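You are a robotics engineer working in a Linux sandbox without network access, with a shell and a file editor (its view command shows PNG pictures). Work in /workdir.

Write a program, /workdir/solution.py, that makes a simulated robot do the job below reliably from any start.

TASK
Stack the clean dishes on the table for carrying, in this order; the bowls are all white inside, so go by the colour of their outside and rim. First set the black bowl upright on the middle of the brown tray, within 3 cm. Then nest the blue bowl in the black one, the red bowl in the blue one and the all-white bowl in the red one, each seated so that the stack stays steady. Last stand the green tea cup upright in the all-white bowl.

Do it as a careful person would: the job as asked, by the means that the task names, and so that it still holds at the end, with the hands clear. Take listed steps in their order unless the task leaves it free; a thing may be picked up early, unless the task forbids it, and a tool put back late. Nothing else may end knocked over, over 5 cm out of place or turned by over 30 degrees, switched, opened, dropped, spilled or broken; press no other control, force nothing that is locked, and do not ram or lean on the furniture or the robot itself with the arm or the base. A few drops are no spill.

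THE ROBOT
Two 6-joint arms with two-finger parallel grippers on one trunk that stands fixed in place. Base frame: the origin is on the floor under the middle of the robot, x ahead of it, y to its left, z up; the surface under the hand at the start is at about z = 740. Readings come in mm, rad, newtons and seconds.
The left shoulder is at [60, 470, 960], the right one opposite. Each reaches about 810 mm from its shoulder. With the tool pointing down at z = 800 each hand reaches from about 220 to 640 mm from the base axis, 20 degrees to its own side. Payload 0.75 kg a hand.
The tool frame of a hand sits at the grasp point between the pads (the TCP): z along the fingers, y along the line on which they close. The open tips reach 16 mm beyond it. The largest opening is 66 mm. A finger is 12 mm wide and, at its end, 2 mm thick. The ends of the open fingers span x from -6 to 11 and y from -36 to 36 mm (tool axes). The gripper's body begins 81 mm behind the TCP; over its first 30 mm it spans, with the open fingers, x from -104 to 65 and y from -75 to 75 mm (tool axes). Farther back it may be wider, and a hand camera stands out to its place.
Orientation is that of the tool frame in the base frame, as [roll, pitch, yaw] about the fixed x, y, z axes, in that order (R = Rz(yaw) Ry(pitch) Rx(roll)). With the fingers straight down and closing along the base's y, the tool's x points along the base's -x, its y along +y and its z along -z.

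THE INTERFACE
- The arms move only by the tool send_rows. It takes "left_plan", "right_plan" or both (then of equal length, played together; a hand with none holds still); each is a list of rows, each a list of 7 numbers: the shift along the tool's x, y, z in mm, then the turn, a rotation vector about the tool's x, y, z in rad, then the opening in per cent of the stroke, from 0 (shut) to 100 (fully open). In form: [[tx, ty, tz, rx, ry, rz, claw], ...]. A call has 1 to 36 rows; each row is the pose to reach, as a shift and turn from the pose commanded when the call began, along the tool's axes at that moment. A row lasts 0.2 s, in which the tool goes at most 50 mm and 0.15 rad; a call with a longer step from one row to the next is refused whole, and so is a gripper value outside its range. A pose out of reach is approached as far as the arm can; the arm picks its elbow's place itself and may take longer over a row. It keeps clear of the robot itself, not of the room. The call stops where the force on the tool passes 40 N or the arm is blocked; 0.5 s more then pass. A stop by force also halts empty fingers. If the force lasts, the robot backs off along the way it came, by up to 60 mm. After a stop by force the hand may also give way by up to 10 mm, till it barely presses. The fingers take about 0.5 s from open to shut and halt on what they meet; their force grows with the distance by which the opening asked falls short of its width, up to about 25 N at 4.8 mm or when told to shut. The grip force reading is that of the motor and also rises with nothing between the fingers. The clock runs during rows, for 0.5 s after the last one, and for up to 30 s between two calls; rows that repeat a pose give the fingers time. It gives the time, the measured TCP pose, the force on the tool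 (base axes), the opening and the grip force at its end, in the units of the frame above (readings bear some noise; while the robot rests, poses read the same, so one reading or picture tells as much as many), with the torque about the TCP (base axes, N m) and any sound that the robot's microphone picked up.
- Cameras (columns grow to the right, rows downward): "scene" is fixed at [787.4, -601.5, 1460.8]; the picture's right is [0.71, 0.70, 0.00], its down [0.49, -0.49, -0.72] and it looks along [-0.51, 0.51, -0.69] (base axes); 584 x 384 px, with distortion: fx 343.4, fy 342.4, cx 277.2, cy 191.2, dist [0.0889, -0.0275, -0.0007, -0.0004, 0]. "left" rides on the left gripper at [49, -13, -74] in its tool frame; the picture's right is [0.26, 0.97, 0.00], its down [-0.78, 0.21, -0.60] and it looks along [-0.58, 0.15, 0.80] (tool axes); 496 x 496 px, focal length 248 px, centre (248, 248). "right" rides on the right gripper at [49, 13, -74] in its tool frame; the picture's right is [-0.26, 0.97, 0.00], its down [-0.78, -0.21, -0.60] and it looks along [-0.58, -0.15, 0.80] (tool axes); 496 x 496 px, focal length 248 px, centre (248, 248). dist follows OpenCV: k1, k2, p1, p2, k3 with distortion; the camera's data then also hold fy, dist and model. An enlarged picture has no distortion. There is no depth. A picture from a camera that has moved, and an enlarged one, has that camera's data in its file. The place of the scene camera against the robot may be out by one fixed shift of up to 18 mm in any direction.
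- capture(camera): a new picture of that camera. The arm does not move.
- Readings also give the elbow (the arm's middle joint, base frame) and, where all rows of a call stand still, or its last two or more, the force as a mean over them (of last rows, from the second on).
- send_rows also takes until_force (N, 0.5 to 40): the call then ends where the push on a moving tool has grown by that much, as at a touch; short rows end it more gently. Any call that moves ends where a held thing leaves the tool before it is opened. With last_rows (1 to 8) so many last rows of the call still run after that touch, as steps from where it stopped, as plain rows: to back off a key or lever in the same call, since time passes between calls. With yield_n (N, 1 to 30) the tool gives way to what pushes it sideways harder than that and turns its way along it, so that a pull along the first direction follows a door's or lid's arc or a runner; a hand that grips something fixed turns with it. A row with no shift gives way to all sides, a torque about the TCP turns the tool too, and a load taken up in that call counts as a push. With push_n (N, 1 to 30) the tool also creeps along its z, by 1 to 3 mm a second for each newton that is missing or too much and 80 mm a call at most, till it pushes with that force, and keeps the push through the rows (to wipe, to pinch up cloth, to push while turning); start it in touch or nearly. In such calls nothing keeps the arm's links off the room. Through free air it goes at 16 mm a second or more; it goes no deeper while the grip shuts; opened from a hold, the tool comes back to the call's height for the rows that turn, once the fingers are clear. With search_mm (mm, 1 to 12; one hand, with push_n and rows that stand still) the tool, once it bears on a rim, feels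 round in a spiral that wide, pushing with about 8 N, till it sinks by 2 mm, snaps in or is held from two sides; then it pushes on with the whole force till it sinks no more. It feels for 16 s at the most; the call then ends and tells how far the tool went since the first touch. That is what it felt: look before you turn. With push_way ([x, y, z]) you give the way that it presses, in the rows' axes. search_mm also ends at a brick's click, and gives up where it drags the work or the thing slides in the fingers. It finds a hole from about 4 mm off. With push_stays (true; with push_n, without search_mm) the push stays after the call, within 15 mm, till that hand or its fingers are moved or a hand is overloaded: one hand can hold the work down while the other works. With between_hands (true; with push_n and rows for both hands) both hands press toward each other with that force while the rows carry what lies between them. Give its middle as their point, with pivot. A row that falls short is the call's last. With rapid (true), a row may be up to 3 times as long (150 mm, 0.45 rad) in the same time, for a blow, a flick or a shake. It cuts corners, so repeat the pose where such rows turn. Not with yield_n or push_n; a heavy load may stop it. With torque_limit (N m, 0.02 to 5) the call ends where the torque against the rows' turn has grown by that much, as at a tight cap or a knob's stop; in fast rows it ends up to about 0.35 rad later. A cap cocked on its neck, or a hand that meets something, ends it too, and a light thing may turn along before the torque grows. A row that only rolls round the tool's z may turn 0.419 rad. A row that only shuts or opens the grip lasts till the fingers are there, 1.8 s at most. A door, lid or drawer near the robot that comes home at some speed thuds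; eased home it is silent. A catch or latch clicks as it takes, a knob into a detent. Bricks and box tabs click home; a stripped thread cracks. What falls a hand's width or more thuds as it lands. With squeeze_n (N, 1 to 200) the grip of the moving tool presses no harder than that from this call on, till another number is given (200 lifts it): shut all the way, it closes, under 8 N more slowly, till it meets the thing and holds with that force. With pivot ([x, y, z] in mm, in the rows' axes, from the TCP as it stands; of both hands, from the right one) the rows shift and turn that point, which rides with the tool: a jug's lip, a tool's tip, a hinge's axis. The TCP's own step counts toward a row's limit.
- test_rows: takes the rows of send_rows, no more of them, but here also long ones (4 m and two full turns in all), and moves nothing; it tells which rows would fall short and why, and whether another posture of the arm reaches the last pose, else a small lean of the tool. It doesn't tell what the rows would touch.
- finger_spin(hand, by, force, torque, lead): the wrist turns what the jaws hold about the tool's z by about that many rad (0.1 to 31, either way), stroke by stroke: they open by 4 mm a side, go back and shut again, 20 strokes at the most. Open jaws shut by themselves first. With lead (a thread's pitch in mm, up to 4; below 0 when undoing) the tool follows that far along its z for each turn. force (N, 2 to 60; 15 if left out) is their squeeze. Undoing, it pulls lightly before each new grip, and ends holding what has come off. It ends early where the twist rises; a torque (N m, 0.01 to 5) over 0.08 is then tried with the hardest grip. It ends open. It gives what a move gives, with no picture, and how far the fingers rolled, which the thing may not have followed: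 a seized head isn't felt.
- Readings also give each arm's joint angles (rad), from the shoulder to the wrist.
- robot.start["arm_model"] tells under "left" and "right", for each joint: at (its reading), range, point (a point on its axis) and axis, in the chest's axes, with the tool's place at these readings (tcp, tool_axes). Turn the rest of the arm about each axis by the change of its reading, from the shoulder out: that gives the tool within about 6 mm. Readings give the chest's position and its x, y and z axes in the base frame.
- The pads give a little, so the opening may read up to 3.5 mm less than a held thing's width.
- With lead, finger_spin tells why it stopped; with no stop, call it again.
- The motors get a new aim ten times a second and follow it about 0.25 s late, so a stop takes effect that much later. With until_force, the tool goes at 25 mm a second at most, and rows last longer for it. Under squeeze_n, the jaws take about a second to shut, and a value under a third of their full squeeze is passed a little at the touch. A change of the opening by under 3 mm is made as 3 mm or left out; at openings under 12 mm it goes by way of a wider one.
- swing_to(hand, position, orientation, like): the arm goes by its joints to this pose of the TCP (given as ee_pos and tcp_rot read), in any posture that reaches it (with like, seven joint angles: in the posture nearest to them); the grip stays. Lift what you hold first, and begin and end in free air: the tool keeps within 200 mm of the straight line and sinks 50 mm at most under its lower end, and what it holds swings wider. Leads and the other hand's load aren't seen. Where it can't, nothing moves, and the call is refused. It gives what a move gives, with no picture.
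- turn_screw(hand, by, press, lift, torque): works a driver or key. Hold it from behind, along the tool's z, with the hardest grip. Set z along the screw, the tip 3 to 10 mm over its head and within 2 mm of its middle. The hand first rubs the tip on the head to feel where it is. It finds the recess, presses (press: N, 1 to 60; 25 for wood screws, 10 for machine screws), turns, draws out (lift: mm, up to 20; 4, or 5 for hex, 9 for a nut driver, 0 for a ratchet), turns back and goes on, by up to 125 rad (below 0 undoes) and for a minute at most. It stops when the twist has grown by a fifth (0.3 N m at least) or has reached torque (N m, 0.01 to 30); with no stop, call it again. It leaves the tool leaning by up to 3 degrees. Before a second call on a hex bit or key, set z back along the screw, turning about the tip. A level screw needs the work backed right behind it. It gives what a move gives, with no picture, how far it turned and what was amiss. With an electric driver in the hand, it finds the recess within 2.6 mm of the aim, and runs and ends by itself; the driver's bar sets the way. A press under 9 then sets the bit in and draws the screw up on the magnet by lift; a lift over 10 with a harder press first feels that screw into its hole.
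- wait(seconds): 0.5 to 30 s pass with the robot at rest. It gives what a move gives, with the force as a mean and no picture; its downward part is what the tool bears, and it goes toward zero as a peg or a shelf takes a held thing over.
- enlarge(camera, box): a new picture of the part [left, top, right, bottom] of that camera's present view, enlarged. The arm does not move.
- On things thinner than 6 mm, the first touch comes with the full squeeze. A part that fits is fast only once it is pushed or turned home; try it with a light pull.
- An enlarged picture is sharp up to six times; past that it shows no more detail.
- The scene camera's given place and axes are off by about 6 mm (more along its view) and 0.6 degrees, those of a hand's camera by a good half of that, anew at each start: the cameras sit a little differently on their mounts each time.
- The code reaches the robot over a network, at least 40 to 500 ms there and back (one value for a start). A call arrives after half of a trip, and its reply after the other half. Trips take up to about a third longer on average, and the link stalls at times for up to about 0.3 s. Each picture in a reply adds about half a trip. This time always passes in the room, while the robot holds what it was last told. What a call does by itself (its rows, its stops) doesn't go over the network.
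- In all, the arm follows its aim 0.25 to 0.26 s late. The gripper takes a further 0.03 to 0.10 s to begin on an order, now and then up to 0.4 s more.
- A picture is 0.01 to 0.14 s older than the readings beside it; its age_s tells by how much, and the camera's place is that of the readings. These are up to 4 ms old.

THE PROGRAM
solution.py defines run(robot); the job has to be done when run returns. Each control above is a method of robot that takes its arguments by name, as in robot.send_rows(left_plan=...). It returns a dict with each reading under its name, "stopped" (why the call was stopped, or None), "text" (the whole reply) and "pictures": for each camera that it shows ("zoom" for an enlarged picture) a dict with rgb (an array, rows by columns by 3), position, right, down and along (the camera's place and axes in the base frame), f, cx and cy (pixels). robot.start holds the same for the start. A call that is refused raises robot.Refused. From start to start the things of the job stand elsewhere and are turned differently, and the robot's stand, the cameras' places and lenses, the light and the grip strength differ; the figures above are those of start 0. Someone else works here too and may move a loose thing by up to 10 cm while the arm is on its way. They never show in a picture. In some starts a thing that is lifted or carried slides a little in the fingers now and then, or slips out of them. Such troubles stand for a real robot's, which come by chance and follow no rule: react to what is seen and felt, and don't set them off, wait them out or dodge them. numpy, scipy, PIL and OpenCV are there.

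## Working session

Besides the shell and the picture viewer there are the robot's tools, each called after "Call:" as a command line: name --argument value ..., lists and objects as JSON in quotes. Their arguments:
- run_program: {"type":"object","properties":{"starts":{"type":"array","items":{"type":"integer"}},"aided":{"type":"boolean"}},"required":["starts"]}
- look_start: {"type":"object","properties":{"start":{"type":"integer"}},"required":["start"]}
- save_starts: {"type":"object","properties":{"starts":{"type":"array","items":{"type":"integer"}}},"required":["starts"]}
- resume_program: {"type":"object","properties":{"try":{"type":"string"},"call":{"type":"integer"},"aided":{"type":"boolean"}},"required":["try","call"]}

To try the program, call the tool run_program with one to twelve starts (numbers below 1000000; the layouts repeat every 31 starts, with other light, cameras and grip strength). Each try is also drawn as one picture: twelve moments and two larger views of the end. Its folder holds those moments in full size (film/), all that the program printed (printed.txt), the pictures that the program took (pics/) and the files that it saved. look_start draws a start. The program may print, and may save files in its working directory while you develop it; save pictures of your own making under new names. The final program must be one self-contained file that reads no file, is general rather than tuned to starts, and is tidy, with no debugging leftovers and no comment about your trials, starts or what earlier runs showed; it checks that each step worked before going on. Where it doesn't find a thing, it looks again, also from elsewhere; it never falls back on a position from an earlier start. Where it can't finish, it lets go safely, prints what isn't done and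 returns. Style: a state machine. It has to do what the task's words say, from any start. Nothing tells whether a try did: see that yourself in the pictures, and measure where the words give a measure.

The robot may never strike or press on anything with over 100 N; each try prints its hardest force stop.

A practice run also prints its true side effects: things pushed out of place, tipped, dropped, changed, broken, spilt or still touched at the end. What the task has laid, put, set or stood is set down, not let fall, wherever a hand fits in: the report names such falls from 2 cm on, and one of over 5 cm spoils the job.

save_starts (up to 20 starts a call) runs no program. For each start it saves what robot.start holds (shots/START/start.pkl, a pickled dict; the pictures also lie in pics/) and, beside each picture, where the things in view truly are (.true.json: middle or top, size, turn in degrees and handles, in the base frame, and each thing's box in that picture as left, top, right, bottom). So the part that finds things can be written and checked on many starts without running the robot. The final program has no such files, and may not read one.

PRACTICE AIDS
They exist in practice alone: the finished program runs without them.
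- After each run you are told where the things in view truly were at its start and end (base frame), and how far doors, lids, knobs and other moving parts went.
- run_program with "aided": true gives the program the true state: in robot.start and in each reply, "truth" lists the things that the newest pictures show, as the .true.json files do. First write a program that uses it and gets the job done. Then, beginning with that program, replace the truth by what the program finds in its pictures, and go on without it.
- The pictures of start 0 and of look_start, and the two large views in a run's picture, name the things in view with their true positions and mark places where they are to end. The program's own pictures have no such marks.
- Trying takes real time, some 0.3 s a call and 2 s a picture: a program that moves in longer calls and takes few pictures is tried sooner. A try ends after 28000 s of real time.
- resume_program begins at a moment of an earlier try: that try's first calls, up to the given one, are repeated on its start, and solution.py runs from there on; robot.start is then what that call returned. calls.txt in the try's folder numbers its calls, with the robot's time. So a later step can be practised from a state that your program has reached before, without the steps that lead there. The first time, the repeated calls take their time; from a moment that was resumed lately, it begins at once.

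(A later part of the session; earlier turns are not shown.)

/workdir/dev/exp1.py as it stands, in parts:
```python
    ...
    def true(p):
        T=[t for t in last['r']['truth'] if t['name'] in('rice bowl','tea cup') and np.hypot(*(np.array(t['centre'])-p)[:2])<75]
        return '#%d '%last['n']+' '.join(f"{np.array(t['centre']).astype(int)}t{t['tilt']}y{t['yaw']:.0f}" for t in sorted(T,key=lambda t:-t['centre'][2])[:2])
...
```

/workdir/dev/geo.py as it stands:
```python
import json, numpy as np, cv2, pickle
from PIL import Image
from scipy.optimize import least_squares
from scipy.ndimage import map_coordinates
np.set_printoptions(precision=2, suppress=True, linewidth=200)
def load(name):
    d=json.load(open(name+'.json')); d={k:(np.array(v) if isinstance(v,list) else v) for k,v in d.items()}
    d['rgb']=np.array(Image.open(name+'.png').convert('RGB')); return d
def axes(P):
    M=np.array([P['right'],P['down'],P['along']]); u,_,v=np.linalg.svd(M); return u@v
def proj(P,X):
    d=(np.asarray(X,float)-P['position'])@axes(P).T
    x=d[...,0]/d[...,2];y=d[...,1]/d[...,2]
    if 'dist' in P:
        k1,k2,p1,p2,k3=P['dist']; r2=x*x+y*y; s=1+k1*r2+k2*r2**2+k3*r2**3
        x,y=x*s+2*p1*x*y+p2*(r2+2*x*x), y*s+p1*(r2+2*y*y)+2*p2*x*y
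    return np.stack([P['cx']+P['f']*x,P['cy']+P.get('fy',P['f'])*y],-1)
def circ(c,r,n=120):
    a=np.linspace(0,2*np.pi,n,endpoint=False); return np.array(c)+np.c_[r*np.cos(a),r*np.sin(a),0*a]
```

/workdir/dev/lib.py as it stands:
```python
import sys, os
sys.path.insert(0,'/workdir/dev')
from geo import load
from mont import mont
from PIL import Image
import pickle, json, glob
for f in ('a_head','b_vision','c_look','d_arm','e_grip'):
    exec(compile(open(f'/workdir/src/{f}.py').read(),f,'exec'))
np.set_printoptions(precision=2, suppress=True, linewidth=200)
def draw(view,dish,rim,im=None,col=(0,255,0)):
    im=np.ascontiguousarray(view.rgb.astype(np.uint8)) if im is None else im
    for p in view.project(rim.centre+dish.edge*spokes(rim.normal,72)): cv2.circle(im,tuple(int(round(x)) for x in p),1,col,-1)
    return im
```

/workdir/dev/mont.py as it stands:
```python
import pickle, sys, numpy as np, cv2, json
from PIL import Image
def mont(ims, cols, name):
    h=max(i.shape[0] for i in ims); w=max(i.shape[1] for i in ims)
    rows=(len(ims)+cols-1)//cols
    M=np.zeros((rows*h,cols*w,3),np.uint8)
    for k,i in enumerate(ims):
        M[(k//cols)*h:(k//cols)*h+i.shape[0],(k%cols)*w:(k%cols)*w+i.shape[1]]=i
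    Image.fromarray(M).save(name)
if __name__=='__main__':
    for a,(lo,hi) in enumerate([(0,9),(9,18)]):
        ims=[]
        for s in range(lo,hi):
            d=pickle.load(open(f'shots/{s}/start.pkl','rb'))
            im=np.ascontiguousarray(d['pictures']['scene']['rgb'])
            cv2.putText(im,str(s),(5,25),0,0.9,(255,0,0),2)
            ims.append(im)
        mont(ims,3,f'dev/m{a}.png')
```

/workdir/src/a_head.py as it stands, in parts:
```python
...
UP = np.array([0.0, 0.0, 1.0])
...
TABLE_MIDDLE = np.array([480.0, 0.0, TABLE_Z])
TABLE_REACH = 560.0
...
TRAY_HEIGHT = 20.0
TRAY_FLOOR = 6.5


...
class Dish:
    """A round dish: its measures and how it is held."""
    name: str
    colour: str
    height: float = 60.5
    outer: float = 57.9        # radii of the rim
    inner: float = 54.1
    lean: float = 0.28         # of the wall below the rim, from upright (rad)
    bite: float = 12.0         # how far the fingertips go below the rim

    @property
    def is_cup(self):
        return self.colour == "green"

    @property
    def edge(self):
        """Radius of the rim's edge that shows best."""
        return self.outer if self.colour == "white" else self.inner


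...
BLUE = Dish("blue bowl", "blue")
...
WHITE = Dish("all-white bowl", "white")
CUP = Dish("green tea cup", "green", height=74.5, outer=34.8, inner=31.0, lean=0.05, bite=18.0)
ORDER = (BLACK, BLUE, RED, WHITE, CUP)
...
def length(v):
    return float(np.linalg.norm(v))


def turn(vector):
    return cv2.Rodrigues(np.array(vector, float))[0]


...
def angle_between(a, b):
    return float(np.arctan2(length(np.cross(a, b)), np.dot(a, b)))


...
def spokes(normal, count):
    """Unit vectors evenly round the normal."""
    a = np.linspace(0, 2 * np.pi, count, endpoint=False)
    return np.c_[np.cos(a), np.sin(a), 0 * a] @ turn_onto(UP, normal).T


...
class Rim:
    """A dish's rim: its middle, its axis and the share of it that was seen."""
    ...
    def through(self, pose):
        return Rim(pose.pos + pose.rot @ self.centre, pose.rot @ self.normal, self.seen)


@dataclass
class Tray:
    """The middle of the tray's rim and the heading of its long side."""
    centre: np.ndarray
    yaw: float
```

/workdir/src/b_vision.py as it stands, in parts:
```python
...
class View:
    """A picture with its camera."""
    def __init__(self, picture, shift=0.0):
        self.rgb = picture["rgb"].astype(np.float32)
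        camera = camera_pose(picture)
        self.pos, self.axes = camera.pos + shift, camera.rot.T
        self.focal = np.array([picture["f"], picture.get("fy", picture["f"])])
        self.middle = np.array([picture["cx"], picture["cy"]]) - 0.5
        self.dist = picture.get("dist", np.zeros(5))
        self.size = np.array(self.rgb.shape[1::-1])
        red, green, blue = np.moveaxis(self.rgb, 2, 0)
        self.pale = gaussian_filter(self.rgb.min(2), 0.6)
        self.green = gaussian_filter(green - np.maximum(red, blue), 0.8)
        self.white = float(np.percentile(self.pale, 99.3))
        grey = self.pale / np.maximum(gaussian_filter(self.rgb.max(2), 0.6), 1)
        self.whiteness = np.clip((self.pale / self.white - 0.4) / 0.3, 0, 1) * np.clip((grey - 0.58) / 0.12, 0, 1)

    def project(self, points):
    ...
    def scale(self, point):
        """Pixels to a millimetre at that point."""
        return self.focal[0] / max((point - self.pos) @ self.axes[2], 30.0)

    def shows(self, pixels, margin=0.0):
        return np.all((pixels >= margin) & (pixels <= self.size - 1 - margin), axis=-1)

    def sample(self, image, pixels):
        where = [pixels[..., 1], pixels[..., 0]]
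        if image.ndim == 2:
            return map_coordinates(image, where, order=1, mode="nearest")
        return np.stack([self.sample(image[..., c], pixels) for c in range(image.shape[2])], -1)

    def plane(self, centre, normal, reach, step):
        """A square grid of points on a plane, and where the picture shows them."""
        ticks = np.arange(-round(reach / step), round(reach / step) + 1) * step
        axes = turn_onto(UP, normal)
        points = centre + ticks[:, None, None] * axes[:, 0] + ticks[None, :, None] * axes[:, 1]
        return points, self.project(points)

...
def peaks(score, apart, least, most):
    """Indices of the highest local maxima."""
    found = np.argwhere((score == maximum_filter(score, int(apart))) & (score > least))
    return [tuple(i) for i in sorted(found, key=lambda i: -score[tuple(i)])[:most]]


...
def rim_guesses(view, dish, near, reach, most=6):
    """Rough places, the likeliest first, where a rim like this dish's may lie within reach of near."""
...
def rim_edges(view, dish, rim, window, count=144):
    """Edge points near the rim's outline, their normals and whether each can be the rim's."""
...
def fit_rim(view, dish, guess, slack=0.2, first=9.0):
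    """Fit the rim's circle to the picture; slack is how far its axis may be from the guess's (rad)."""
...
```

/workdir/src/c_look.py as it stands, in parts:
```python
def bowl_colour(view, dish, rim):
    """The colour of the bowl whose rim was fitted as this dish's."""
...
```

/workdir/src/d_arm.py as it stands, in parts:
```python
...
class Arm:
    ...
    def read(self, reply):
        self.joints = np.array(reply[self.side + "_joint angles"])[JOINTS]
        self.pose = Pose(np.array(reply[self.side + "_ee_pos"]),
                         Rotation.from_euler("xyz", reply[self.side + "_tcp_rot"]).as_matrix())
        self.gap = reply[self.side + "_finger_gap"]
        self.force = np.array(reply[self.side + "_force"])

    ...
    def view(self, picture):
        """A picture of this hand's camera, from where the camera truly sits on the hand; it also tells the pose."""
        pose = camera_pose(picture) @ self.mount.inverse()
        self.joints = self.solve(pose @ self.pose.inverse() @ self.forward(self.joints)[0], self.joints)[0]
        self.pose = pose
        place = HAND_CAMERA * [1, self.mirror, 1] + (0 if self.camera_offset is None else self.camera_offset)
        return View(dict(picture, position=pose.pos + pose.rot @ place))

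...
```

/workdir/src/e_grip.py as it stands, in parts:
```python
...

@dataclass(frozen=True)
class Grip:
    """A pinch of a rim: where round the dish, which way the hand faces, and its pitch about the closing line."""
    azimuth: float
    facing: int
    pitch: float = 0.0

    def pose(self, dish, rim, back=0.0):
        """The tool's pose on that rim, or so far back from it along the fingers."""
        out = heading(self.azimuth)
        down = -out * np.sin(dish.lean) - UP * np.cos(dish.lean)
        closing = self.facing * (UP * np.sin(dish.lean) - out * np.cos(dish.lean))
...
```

View /workdir/dev/m.png

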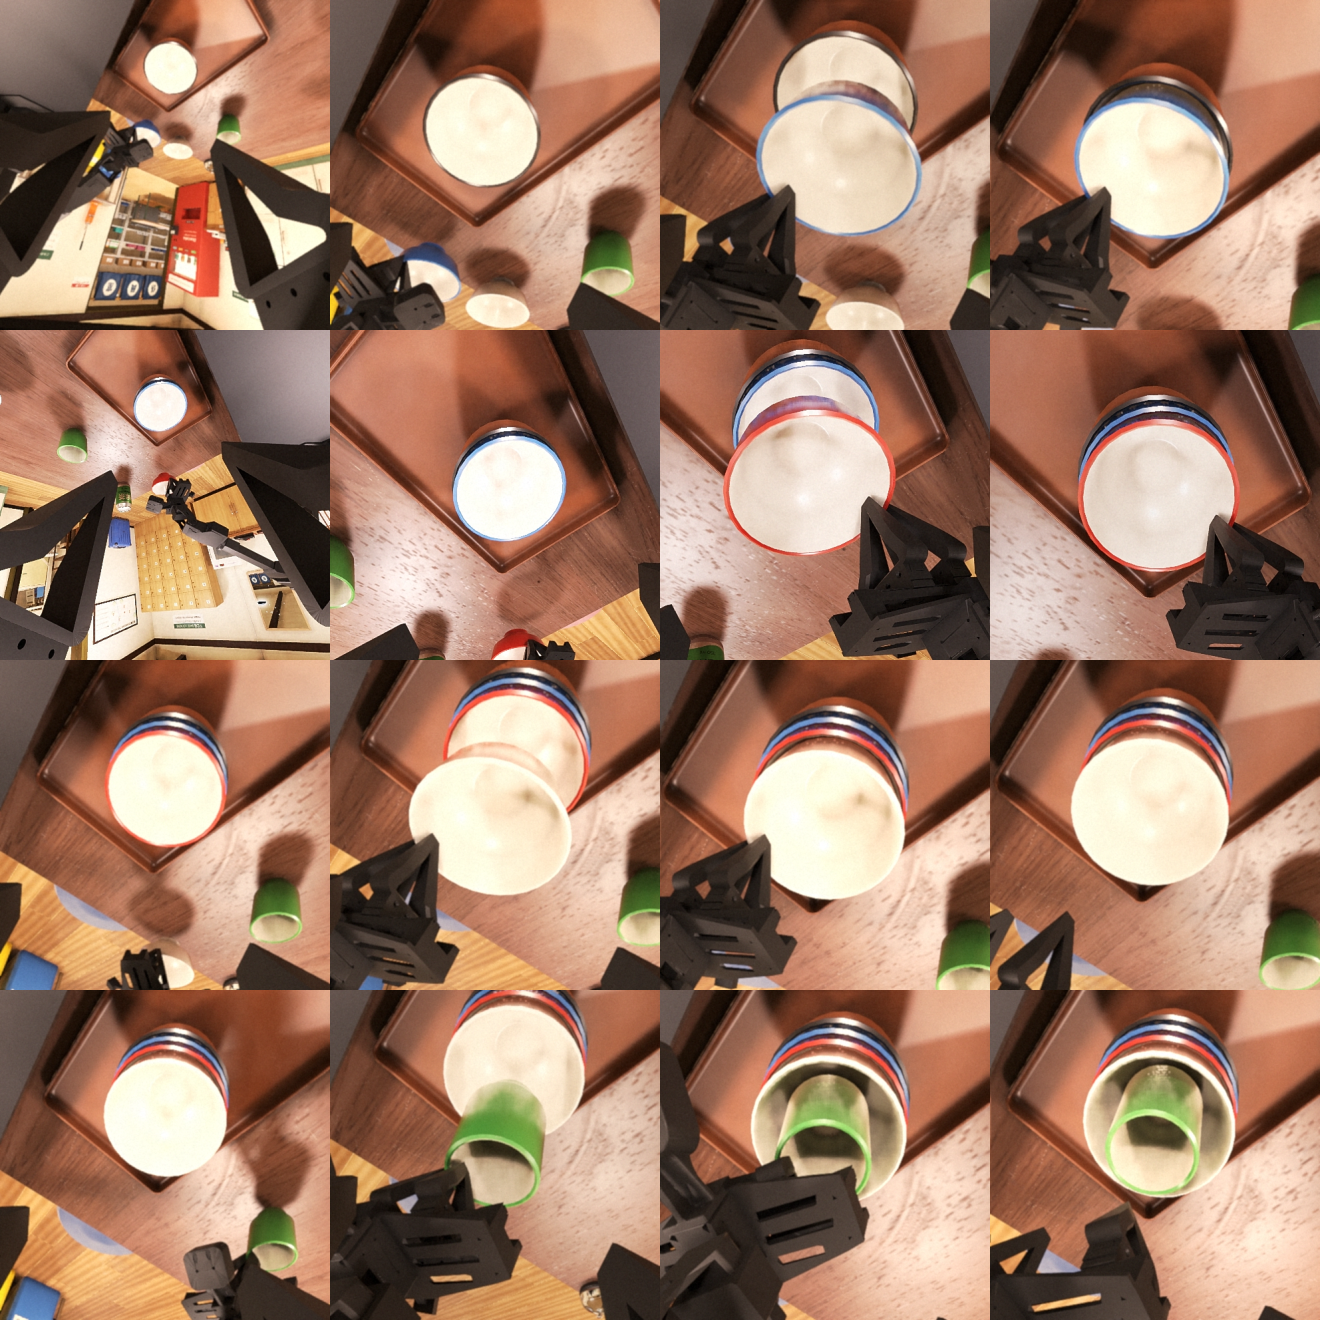

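```bash
cd /workdir && cat > dev/t6.py <<'E'
from lib import *
P=load('/workdir/runs/010_start7/pics/109_zoom'); v=View(P)
near=Rim(np.array([296,-38,820.]),UP)
ims=[]
for g in [near]+rim_guesses(v,BLUE,near,80,4):
    r=fit_rim(v,BLUE,g,.15); print(g.centre, r, r and bowl_colour(v,BLUE,r))
    if r and r.seen>.3:
        im=np.ascontiguousarray(v.rgb.astype(np.uint8)); e,n,good=rim_edges(v,BLUE,r,3.)
        im=cv2.resize(im[150:340,170:370],None,fx=4,fy=4,interpolation=cv2.INTER_CUBIC)
        for p,k in zip(e,good): cv2.circle(im,tuple(int(x) for x in (p+.5-[170,150])*4),2,(0,200,0) if k else (255,0,0),-1)
        for p in v.project(r.centre+BLUE.edge*spokes(r.normal,144)): cv2.circle(im,tuple(int(x) for x in (p+.5-[170,150])*4),1,(0,0,0),-1)
        ims.append(im)
mont(ims[:2],2,'dev/m.png'); print(v.white, v.rgb[245,175:195].astype(int).T)
E
python dev/t6.py
```

```text
[296. -38. 820.] Rim(centre=array([272.33, -78.98, 882.54]), normal=array([ 0.3 , -0.  ,  0.95]), seen=0.4097222222222222) other
[279.57 -37.06 838.02] Rim(centre=array([285.77, -26.62, 819.39]), normal=array([ 0.06, -0.14,  0.99]), seen=0.5763888888888888) blue
251.38076782226562 [[201 195 189 186 186 186 189 186 173 126 204 170 167 171 164 170 254 255 255 255]
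 [124 120 116 112 114 113 113 113 111  96 212 203 205 206 194 191 255 255 254 253]
 [ 94  90  86  86  87  82  84  86  93  98 238 240 244 244 228 216 255 255 251 250]]
```

View /workdir/dev/m.png

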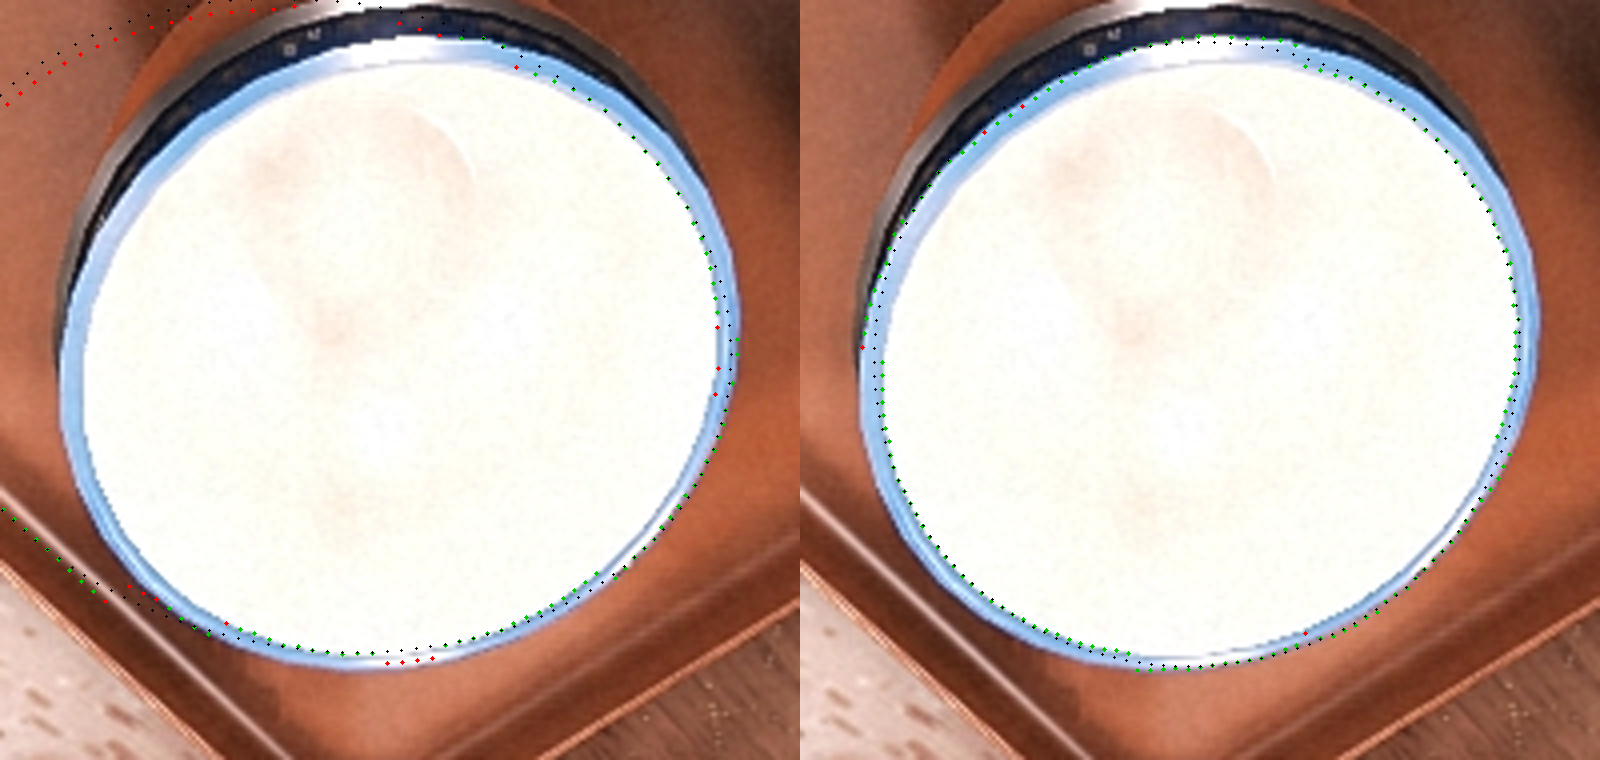

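```bash
cd /workdir && cat dev/t1.py; cat dev/t2.py | head -60; cat dev/t4.py
```

```text
import sys,pickle,time,json
exec(open('src/a_head.py').read()+open('src/b_vision.py').read())
np.set_printoptions(precision=2, suppress=True, linewidth=200)
C=[];S=[]
for s in [0,1,2,4,5,6,8,12,13,14,15,17]:
    st,Z=pickle.load(open(f'runs/005_start{s}/zooms.pkl','rb'))
    bowls=[BLACK,BLUE,RED,WHITE]; out=[]; P=[]
    for th,z in Z:
        v=View(z); c=np.array(th['centre']); c[2]=th['foot_top_z'][1]
        if 'tray' in th['name']:
            c=c+off; g=tray_guesses(v,c+[10,10,0],60); t,seen=fit_tray(v,g[0],6); out.append(f'tray {(t.centre-c).round(0)[:2]} {(np.degrees(t.yaw)-th["yaw"]+90)%180-90:.1f} {seen:.2f}'); continue
        d=bowls.pop(0) if 'bowl' in th['name'] else CUP
        if 'can' in th['name']: c=v.pos+(c-[0,0,20]-v.pos)*(v.pos[2]-815)/(v.pos[2]-842)
        rs=[fit_rim(v,d,g) for g in rim_guesses(v,d,Rim(c,UP),60,2)]; rs=[r for r in rs if r]
        if not rs: out.append(th['name']+' none'); continue
        r=max(rs,key=lambda r:r.seen)
        if 'can' in th['name']: out.append(f'can {r.seen:.2f}'); continue
        out.append(f'{d.colour} {np.degrees(angle_between(r.normal,UP)):.1f} {r.seen:.2f}')
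        off=r.centre-c
        P.append((c-[0,0,.5],r.centre,v.pos,r.normal))
        if d is not CUP:
            b,o=rim_colours(v,d,r); C.append((d.colour,np.median(b,0),np.median(np.abs(b-o).max(1))))
    print(s,' | '.join(out))
    P=np.array(P)
    f=least_squares(lambda x:np.r_[((P[:,1]-P[0,2])*x[6:,None]@turn(x[:3]).T+P[0,2]+x[3:6]-P[:,0]).ravel(),x[:3]*10],np.r_[np.zeros(6),np.ones(5)])
    S.append(np.r_[f.x[6:]*[d.edge for d in ORDER],np.abs(f.fun).max()])
print(np.array(S).mean(0),np.array(S).std(0))
for c in ('black','blue','red','white'):
    a=np.array([np.r_[b,o] for k,b,o in C if k==c]); print(c,a.min(0),a.max(0))

print('whole pictures')
for s in range(20):
    st=pickle.load(open(f'shots/{s}/start.pkl','rb')); v=View(st['pictures']['scene']); T=json.load(open(f'shots/{s}/pics/000_scene.true.json'))['things']
    t0=time.time(); o=[]
    def lab(c):
        k=min(T,key=lambda t:np.hypot(*(c-t['centre'])[:2])); e=np.hypot(*(c-k['centre'])[:2]); return (k['name'].split()[-1]+'%d'%e) if e<70 else '-'
    for d in (BLACK,CUP):
        z=TABLE_Z+d.height
        for g in rim_guesses(v,d,Rim(TABLE_MIDDLE+UP*d.height,UP),TABLE_REACH,8 if d is BLACK else 3):
            r=fit_rim(v,d,g,0.03); c=v.pos+(g.centre-v.pos)*(z-v.pos[2])/(g.centre-v.pos)[2]
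            o.append(lab(c)+(':%.2f'%r.seen if r else ''))
        o.append('|')
    for g in tray_guesses(v,TABLE_MIDDLE+UP*20,400):
        t,sc=fit_tray(v,g,12); o.append(lab(t.centre)+':%.2f'%sc)
    print(s,' '.join(o),'%.1fs'%(time.time()-t0))
import sys,pickle
exec(open('src/a_head.py').read()+open('src/b_vision.py').read())
from PIL import Image
rows=[]
for s in [0,2,4,5,6,12,14,17]:
    st,Z=pickle.load(open(f'runs/005_start{s}/zooms.pkl','rb'))
    th,z=Z[0]; v=View(z); c=np.array(th['centre']); c[2]=800.5
    off=fit_rim(v,BLACK,rim_guesses(v,BLACK,Rim(c,UP),60)[0]).centre-c
    th,z=[a for a in Z if 'tray' in a[0]['name']][0]; v=View(z); c=np.array(th['centre']); c[2]=760; c+=off
    row=[]
    for side in range(4):
        yaw=np.radians(th['yaw']); out,al=heading(yaw+side*np.pi/2),heading(yaw+(side+1)*np.pi/2)
        X=c+(np.array([150,100])[side%2]+np.arange(-35,35,.2))[None,:,None]*out+np.linspace(-60,60,90)[:,None,None]*al
        im=v.sample(v.rgb,v.project(X)).astype(np.uint8); im[:12,175]=(0,255,0)
        d=v.pos-X[45,175]; cv2.putText(im,'%.2f'%((d@out)/d[2]),(3,85),0,.6,(0,255,255),2); im[:,-3:]=255; im[-2:]=255
        row.append(((d@out)/d[2],im))
    rows.append(np.hstack([r[1] for r in sorted(row,key=lambda r:r[0])]))
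Image.fromarray(np.vstack(rows)).save('dev/m.png')
import sys,pickle,json,time
exec(''.join(open(f'src/{n}.py').read() for n in ('a_head','b_vision','c_look','d_arm','e_grip')))
class R: pass
for s in (0,1,3,8,9,11,17,18):
    r=R(); r.start=pickle.load(open(f'shots/{s}/start.pkl','rb')); T=json.load(open(f'shots/{s}/pics/000_scene.true.json'))['things']
    arms=[Arm(r,h) for h in ('left','right')]; tray=[t for t in T if 'tray' in t['name']][0]; T.remove(tray)
    obs=[Obstacle(np.r_[t['centre'][:2],t['foot_top_z'][1]],t['size'][0]/2) for t in T]; o=[]; t0=time.time()
    for k,d in enumerate(ORDER):
        src=Rim(obs[k].top,UP); tg=Rim(np.r_[tray['centre'][:2],746+17*k+d.height],UP)
        P=[p for p in (plan_carry(a,d,src,tg,obs[k+1:]+[Obstacle(tg.centre-UP*17,58)]*(k>0)) for a in arms) if p]
        if not P: o.append('NONE'); continue
        p=min(P,key=lambda p:p.cost); a=p.arm
        o.append('%s f%d p%.2f %.0f/%.0f c%.1f'%(a.side[0],p.take.facing,p.take.pitch,np.degrees(p.take.azimuth-azimuth_of(a.shoulder-src.centre)),np.degrees(p.leave.azimuth-azimuth_of(a.shoulder-tg.centre)),p.cost))
    print(s,' | '.join(o),'%.1fs'%(time.time()-t0))
```

```bash
cd /workdir && python dev/t1.py > /tmp/t1_old.txt 2>&1 &
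cd /workdir && sleep 3 && python - <<'E'
s=open('src/b_vision.py').read()
old=s[s.index("        self.pale = gaussian_filter(self.rgb.min(2), 0.6)"):s.index("        grey = self.pale")]
new='''        self.white = float(np.percentile(self.rgb.min(2), 99.3))
        cast = np.median(self.rgb[self.rgb.min(2) >= self.white], axis=0) / self.white
        bluish = np.maximum(blue / cast[2] - red / cast[0] - 0.06 * self.white, 0)
        self.pale = gaussian_filter(np.maximum(self.rgb.min(2) - 1.5 * bluish, 0), 0.6)
        self.green = gaussian_filter(green - np.maximum(red, blue), 0.8)
'''
open('src/b_vision.py','w').write(s.replace(old,new))
E
python dev/t1.py > /tmp/t1_new.txt 2>&1; wait; cut -c1-200 /tmp/t1_old.txt | head -19; cut -c1-200 /tmp/t1_new.txt; python dev/t6.py | head -3
```

```text
0 black 0.2 0.81 | tray [-2.  1.] -0.8 1.00 | blue 0.5 0.97 | red 0.2 0.83 | white 0.2 0.78 | green 0.3 0.95 | can 0.39
1 black 0.3 0.93 | tray [ 2. -1.] 0.0 0.88 | blue 0.5 0.85 | red 0.2 0.96 | white 0.6 0.93 | green 0.4 0.96
2 black 1.0 0.92 | tray [4. 2.] 1.0 1.00 | blue 0.6 0.83 | red 0.8 0.99 | white 0.7 0.93 | green 0.6 0.99 | can 0.35
4 black 0.6 0.92 | tray [-1. -0.] 0.8 0.97 | blue 0.9 0.97 | red 0.3 1.00 | white 0.5 0.88 | green 0.6 0.96
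5 black 0.9 1.00 | tray [-1.  0.] 0.0 0.98 | blue 0.9 0.92 | red 0.7 0.99 | white 0.6 0.88 | green 0.1 0.97
6 black 0.4 1.00 | tray [0. 1.] 0.0 0.94 | blue 0.2 0.76 | red 0.1 1.00 | white 0.1 0.93 | green 0.2 0.99
8 black 0.1 1.00 | tray [12.  2.] 1.0 0.71 | blue 0.1 0.92 | red 0.2 1.00 | white 0.1 0.92 | green 0.6 0.97 | can 0.30
12 black 0.3 0.77 | tray [-1. -0.] 0.2 0.99 | blue 2.1 0.76 | red 0.3 0.79 | white 0.2 0.93 | green 0.6 0.97 | can 0.32
13 black 0.8 0.92 | tray [-2.  2.] -0.8 0.99 | blue 0.2 0.81 | red 0.5 1.00 | white 0.4 0.94 | green 0.4 0.97
14 black 0.5 0.81 | tray [-1.  0.] -0.8 0.99 | blue 0.3 0.89 | red 0.6 0.82 | white 0.5 0.91 | green 0.9 0.94
15 black 0.7 0.98 | tray [ 1. -1.] 0.5 0.84 | blue 0.8 0.94 | red 0.6 0.99 | white 0.4 0.86 | green 0.3 0.96
17 black 0.4 0.92 | tray [-1.  1.] -0.5 0.97 | blue 0.6 0.95 | red 0.5 0.98 | white 0.2 1.00 | green 0.1 0.97 | can 0.38
[54.15 54.24 54.1  57.92 30.94  0.24] [0.05 0.1  0.05 0.04 0.03 0.08]
black [0.26 0.23 0.21 0.19] [0.49 0.37 0.34 0.52]
blue [0.39 0.56 0.87 0.49] [0.61 0.76 0.95 0.8 ]
red [0.91 0.31 0.25 0.19] [0.98 0.47 0.38 0.64]
white [0.31 0.2  0.16 0.02] [0.74 0.54 0.61 0.04]
whole pictures
0 bowl9:1.00 bowl10:1.00 bowl17:0.99 bowl16:0.99 tray48:0.38 cup21:0.90 -:0.33 -:0.30 | cup11:0.67 can55:0.29 can27:0.33 | tray12:1.00 -:0.55 tray61:0.41 1.9s
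0 black 0.2 0.81 | tray [-2.  1.] -0.8 1.00 | blue 0.4 0.98 | red 0.2 0.83 | white 0.2 0.78 | green 0.3 0.95 | can 0.39
1 black 0.3 0.93 | tray [ 2. -1.] 0.0 0.88 | blue 0.5 0.88 | red 0.2 0.96 | white 0.6 0.93 | green 0.4 0.96
2 black 1.0 0.92 | tray [4. 2.] 1.0 1.00 | blue 0.6 0.81 | red 0.8 0.99 | white 0.7 0.93 | green 0.6 0.99 | can 0.35
4 black 0.6 0.92 | tray [-1. -0.] 0.8 0.97 | blue 0.9 0.97 | red 0.3 1.00 | white 0.5 0.88 | green 0.6 0.96
5 black 0.9 1.00 | tray [-1.  0.] 0.0 0.98 | blue 1.0 0.93 | red 0.7 0.99 | white 0.6 0.88 | green 0.1 0.97
6 black 0.4 1.00 | tray [0. 1.] 0.0 0.94 | blue 0.1 0.76 | red 0.1 1.00 | white 0.1 0.93 | green 0.2 0.99
8 black 0.1 1.00 | tray [12.  2.] 1.0 0.71 | blue 0.1 0.94 | red 0.2 1.00 | white 0.1 0.92 | green 0.6 0.97 | can 0.30
12 black 0.3 0.77 | tray [-1. -0.] 0.2 0.99 | blue 0.4 0.87 | red 0.3 0.79 | white 0.2 0.93 | green 0.6 0.97 | can 0.32
13 black 0.8 0.92 | tray [-2.  2.] -0.8 0.99 | blue 0.2 0.78 | red 0.5 1.00 | white 0.4 0.94 | green 0.4 0.97
14 black 0.5 0.81 | tray [-1.  0.] -0.8 0.99 | blue 0.3 0.87 | red 0.6 0.82 | white 0.5 0.91 | green 0.9 0.94
15 black 0.7 0.98 | tray [ 1. -1.] 0.5 0.84 | blue 0.9 0.95 | red 0.6 0.99 | white 0.4 0.86 | green 0.3 0.96
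17 black 0.4 0.92 | tray [-1.  1.] -0.5 0.97 | blue 0.8 0.99 | red 0.5 0.98 | white 0.2 1.00 | green 0.1 0.97 | can 0.38
[54.15 54.31 54.1  57.92 30.94  0.23] [0.05 0.09 0.05 0.04 0.03 0.06]
black [0.26 0.23 0.21 0.19] [0.49 0.37 0.34 0.52]
blue [0.39 0.56 0.87 0.5 ] [0.61 0.76 0.95 0.8 ]
red [0.91 0.31 0.25 0.19] [0.98 0.47 0.38 0.64]
white [0.31 0.2  0.16 0.02] [0.74 0.54 0.61 0.04]
whole pictures
0 bowl9:0.94 bowl10:1.00 bowl17:0.99 bowl16:0.99 tray48:0.28 cup21:0.90 -:0.33 -:0.50 | cup11:0.67 can55:0.29 can27:0.33 | tray12:1.00 -:0.55 tray61:0.41 1.7s
1 bowl11:1.00 bowl9:0.91 bowl17:0.92 bowl13:1.00 -:0.35 cup55:0.20 cup43:0.22 cup5:0.24 | cup13:0.97 | tray15:0.90 tray66:0.66 tray51:0.59 1.8s
2 bowl16:0.97 bowl12:0.90 bowl7:0.97 bowl4:1.00 -:0.23 -:0.23 tray35:0.26 -:0.42 | cup7:0.76 can12:0.24 | tray9:1.01 -:0.62 tray32:0.57 1.7s
3 bowl17:0.94 bowl19:0.89 bowl30:0.81 bowl18:0.99 -:0.24 -:0.17 cup18:0.78 -:0.31 | cup20:0.93 | tray25:0.97 -:0.57 -:0.58 1.5s
4 bowl8:1.00 bowl5:0.94 bowl8:0.94 bowl5:0.89 cup4:0.58 -:0.21 - -:0.19 | cup6:0.37 -:0.21 -:0.19 | tray11:0.85 -:0.41 -:0.43 1.6s
5 bowl18:0.92 bowl15:0.84 bowl17:0.89 bowl13:0.99 -:0.29 -:0.17 cup12:0.64 | cup13:0.92 | tray15:0.95 bowl54:0.51 bowl5:0.44 1.3s
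6 bowl14:0.85 bowl17:1.00 bowl11:0.97 bowl18:0.88 tray65:0.35 -:0.24 -:0.13 tray64:0.20 | cup15:1.00 | tray14:0.94 bowl69:0.48 tray56:0.54 1.2s
7 bowl15:0.76 bowl18:0.94 bowl15:0.97 bowl19:0.99 -:0.64 -:0.16 -:0.10 -:0.14 | cup17:0.55 can45:0.67 can41:0.38 | tray11:0.88 bowl25:0.49 bowl38:0.48 1.3s
8 bowl9:0.96 bowl10:1.00 bowl12:1.00 bowl11:0.99 -:0.32 can29:0.62 tray68:0.29 -:0.24 | cup10:0.67 | tray22:0.67 tray46:0.43 tray11:0.52 1.2s
9 bowl3:0.99 bowl4:1.00 bowl1:1.00 bowl1:0.97 -:0.47 tray54:0.26 -:0.18 cup7:0.86 | cup4:0.64 can17:0.33 can57:0.25 | tray3:1.00 -:0.55 bowl23:0.64 1.3s
10 bowl12:0.97 bowl13:0.89 bowl10:1.00 bowl11:0.51 - - cup10:0.94 -:0.12 | cup11:0.97 | tray11:0.98 tray66:0.61 -:0.49 1.2s
11 bowl17:0.96 bowl12:0.99 bowl14:0.99 bowl17:0.92 tray47:0.21 -:0.31 cup57:0.31 -:0.49 | cup13:0.62 -:0.30 -:0.22 | tray14:0.98 -:0.62 -:0.59 1.3s
12 bowl30:0.97 bowl35:0.99 bowl22:0.88 bowl22:0.99 tray41:0.36 cup29:0.99 cup39:0.99 -:0.29 | cup23:0.65 can61:0.24 can23:0.28 | tray27:0.99 bowl64:0.50 tray61:0.51 1.3s
13 bowl16:0.97 bowl11:0.90 bowl13:0.94 bowl12:1.00 tray30:0.10 cup8:0.56 tray66:0.22 tray43:0.35 | cup13:0.97 | tray14:1.00 tray64:0.66 bowl51:0.47 1.4s
14 bowl14:0.97 bowl8:0.97 bowl14:0.94 bowl10:0.82 -:0.44 -:0.34 -:0.13 tray25:0.38 | cup11:0.69 -:0.27 -:0.22 | tray10:0.98 tray60:0.55 -:0.54 1.5s
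15 bowl21:0.89 bowl17:1.00 bowl23:0.92 bowl18:0.94 cup12:0.62 -:0.22 -:0.18 -:0.09 | cup17:0.92 -:0.19 | tray15:0.80 bowl40:0.36 bowl48:0.42 1.4s
16 bowl36:0.96 bowl38:1.00 bowl36:0.93 bowl43:0.98 -:0.28 cup40:0.65 -:0.21 -:0.29 | cup35:0.62 -:0.21 | tray37:1.00 tray60:0.63 -:0.68 1.4s
17 bowl17:0.96 bowl17:1.00 bowl18:1.00 bowl18:0.94 - -:0.12 cup13:0.83 can66:0.70 | cup14:0.65 can41:0.29 can42:0.42 | tray17:1.00 bowl38:0.63 tray63:0.61 1.4s
18 bowl14:1.00 bowl25:0.99 bowl12:0.83 bowl4:0.93 tray65:0.32 -:0.16 tray31:0.18 -:0.23 | cup11:1.00 cup52:0.14 | tray11:1.00 -:0.47 bowl28:0.36 1.5s
19 bowl12:0.97 bowl11:0.95 bowl4:0.86 bowl6:0.98 -:0.36 cup13:1.00 cup22:1.00 -:0.27 | cup9:0.58 -:0.27 -:0.28 | tray7:0.98 tray32:0.60 -:0.45 1.4s
[296. -38. 820.] Rim(centre=array([279.78, -53.81, 855.22]), normal=array([0.09, 0.04, 0.99]), seen=0.4652777777777778) blue
[285.18 -24.47 820.  ] Rim(centre=array([285.65, -25.25, 818.62]), normal=array([ 0.03, -0.02,  1.  ]), seen=0.9166666666666666) blue
252.0 [[201 195 189 186 186 186 189 186 173 126 204 170 167 171 164 170 254 255 255 255]
```

```bash
cd /workdir && cat > dev/t7.py <<'E'
from lib import *
for s in range(20):
    st=pickle.load(open(f'/workdir/shots/{s}/start.pkl','rb')); T=json.load(open(f'/workdir/shots/{s}/pics/000_scene.true.json'))['things']
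    D=[t for t in T if t['name'] in('rice bowl','tea cup')]; B=[t for t in T if t not in D and 'tray' not in t['name']]
    print(s,np.round(st['pictures']['scene']['position']).astype(int),'tray',[np.array(t['centre'][:2]).astype(int) for t in T if 'tray' in t['name']][0],' '.join(str(np.array(t['centre'][:2]).astype(int)) for t in D),[(b['name'][-4:],int(min(np.hypot(*(np.array(b['centre'])-d['centre'])[:2]) for d in D))) for b in B])
E
python dev/t7.py
```

```text
0 [ 787 -602 1461] tray [336 -81] [258 183] [ 310 -345] [443 195] [ 555 -348] [ 595 -159] [(' can', 231)]
1 [ 994  132 1472] tray [ 350 -142] [244 105] [ 320 -395] [384 106] [ 559 -391] [ 607 -228] []
2 [1093  493 1755] tray [358 -52] [275 237] [ 334 -349] [468 229] [ 511 -300] [ 620 -117] [(' can', 264)]
3 [ 949  104 1523] tray [334 -58] [383 276] [ 340 -295] [599 120] [ 586 -216] [561 -24] [(' can', 145)]
4 [ 840 -206 1642] tray [325  47] [315 346] [ 310 -235] [614 279] [ 492 -206] [576 104] []
5 [ 903  -24 1654] tray [ 319 -100] [263 190] [ 288 -339] [425 168] [ 477 -393] [ 618 -172] [(' can', 290)]
6 [ 664  669 1531] tray [318 100] [276 376] [ 283 -185] [565 275] [506 -26] [583 132] [(' can', 157), ('bell', 250)]
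7 [ 237 -760 1382] tray [296 -38] [274 271] [ 368 -284] [485 254] [ 521 -291] [545 -82] [(' can', 192)]
8 [ 579  615 1636] tray [359 174] [303 398] [ 329 -124] [533 402] [ 597 -151] [677 191] [(' can', 146)]
9 [ 690 -628 1532] tray [321 -87] [397 177] [ 341 -338] [590 165] [ 641 -285] [ 594 -118] [(' can', 145)]
10 [ 938   -8 1589] tray [380 -72] [298 211] [ 399 -323] [550 196] [ 627 -250] [628 -84] []
11 [1079  532 1637] tray [287 -72] [309 161] [ 295 -379] [504  96] [ 500 -401] [ 508 -204] [('bell', 206)]
12 [ 926 -926 1554] tray [314 -38] [300 219] [ 313 -323] [541 119] [ 571 -281] [ 590 -154] [(' can', 181)]
13 [ 769  437 1408] tray [303 -50] [285 187] [ 322 -330] [494 163] [ 498 -252] [539  45] [('bell', 213), (' can', 209)]
14 [ 692 -587 1359] tray [320 100] [373 331] [ 299 -197] [543 323] [ 496 -161] [563  48] [('bell', 224)]
15 [ 808 -112 1600] tray [313  14] [277 264] [ 251 -226] [430 235] [ 490 -217] [530  62] []
16 [ 960  517 1785] tray [ 305 -100] [310 156] [ 304 -345] [548 110] [ 557 -337] [543 -71] [('bell', 149)]
17 [ 668 -427 1580] tray [358  36] [322 329] [ 341 -188] [519 309] [ 583 -187] [626 131] [(' can', 193)]
18 [ 771  746 1428] tray [323 100] [264 390] [ 276 -182] [480 383] [522 -32] [622 118] [(' can', 206)]
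19 [ 896 -819 1554] tray [370  95] [340 308] [ 267 -181] [581 299] [ 494 -124] [610  48] []
```

```bash
cd /workdir && cp -r src /tmp/src_v0 && python - <<'E'
s=open('src/a_head.py').read()
s=s.replace('TRAY_FLOOR = 6.5\n','TRAY_FLOOR = 4.5\nCAN_HEIGHT, CAN_RADIUS = 122.0, 33.0\n')
s=s.replace('''    bite: float = 12.0         # how far the fingertips go below the rim
''','''    bite: float = 12.0         # how far the fingertips go below the rim
    seat: float = 17.0         # how far the rim stands above that of the bowl which it is set in
''')
s=s.replace('''CUP = Dish("green tea cup", "green", height=74.5, outer=34.8, inner=31.0, lean=0.05, bite=18.0)''','''CUP = Dish("green tea cup", "green", height=74.5, outer=34.8, inner=31.0, lean=0.05, bite=18.0, seat=24.5)''')
s=s.replace('''        return Rim(pose.pos + pose.rot @ self.centre, pose.rot @ self.normal, self.seen)
''','''        return Rim(pose.pos + pose.rot @ self.centre, pose.rot @ self.normal, self.seen)

    def shifted(self, by):
        return Rim(self.centre + by, self.normal, self.seen)

    def offset_from(self, other):
        """How far this rim is above the other, its shift aside, and its tilt against it."""
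        above = (self.centre - other.centre) @ other.normal
        return above, self.centre - other.centre - above * other.normal, angle_between(self.normal, other.normal)
''')
s=s.replace('''def turn(vector):''','''def apart(a, b):
    """The distance between two points, seen from above."""
    return length((a - b)[:2])


def at_height(point, z):
    return np.r_[point[:2], z]


def turn(vector):''')
s=s.rstrip('\n')+'''


@dataclass
class Obstacle:
    """An upright cylinder: the middle of its top and its radius."""
    top: np.ndarray
    radius: float


'''
open('src/a_head.py','w').write(s)

s=open('src/b_vision.py').read()
s=s.replace('''    def shows(self, pixels''','''    def onto(self, point, z):
        """Where the line of sight through a point meets that height."""
        return self.pos + (point - self.pos) * (z - self.pos[2]) / (point[2] - self.pos[2])

    def shows(self, pixels''')
s=s.rstrip('\n')+'''


def green_cans(view, cup):
    """Tall green things on the table, other than the cup at that rim."""
    green = (view.green > 6).astype(np.uint8)
    if cup is not None:
        for depth in np.linspace(0, CUP.height, 5):
            centre = cup.centre - depth * cup.normal
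            cv2.circle(green, np.round(view.project(centre)).astype(int).tolist(), int(48 * view.scale(centre)), 0, -1)
    green = gaussian_filter(green.astype(np.float32), 10 * view.scale(TABLE_MIDDLE))
    points, _ = view.plane(TABLE_MIDDLE, UP, TABLE_REACH, 8.0)
    score = np.mean([view.sample(green, view.project(points + z * UP)) for z in np.linspace(-5, CAN_HEIGHT - 20, 8)], axis=0)
    return [Obstacle(points[i] + CAN_HEIGHT * UP, CAN_RADIUS + 12) for i in peaks(score, 15, 0.3, 2)]


'''
open('src/b_vision.py','w').write(s)
E
cat > dev/t8.py <<'E'
from lib import *
for s in range(20):
    st=pickle.load(open(f'/workdir/shots/{s}/start.pkl','rb')); T=json.load(open(f'/workdir/shots/{s}/pics/000_scene.true.json'))['things']
    v=View(st['pictures']['scene']); g=rim_guesses(v,CUP,Rim(TABLE_MIDDLE+UP*74,UP),TABLE_REACH,1)[0]; g=Rim(v.onto(g.centre,814.5),UP)
    cup=[t for t in T if 'cup' in t['name']][0]; off=(g.centre-cup['centre'])[:2]
    print(s,[np.array(t['centre'][:2]) for t in T if 'can' in t['name']],[o.top[:2]-off for o in green_cans(v,g)])
E
sed -i 's/^@dataclass\nclass Obstacle//' src/e_grip.py; python dev/t8.py
```

```text
0 [array([670., 150.])] [array([673.96, 150.15])]
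1 [] []
2 [array([720., 150.])] [array([782.45, 203.83]), array([966.45, 339.83])]
3 [array([720., 200.])] []
4 [] [array([767.74, 226.14])]
5 [array([720., 100.])] []
6 [array([720., 300.])] []
7 [array([670., 200.])] [array([689.21, 218.3 ])]
8 [array([670., 350.])] [array([658.01, 367.84])]
9 [array([720., 100.])] [array([720.78,  92.8 ])]
10 [] []
11 [] [array([714.6 , 144.41]), array([794.6 , 216.41])]
12 [array([720., 150.])] [array([721.53, 162.29])]
13 [array([720., 150.])] []
14 [] [array([728.99, 311.24])]
15 [] [array([723.07, 178.17])]
16 [] [array([762.08, 154.08])]
17 [array([720., 300.])] [array([728.02, 292.77])]
18 [array([720., 300.])] [array([720.83, 356.08])]
19 [] [array([721.16, 193.83])]
```

```bash
cd /workdir && python -c "
import sys; sys.path.insert(0,'dev')
from mont import *
ims=[]
for s in (2,3,4,5,6,11,13,14,15,16,19,1):
    im=np.ascontiguousarray(pickle.load(open(f'shots/{s}/start.pkl','rb'))['pictures']['scene']['rgb']); cv2.putText(im,str(s),(5,25),0,.9,(255,0,0),2); ims.append(im)
mont(ims,3,'dev/m.png')"
```

```text
(no output)
```

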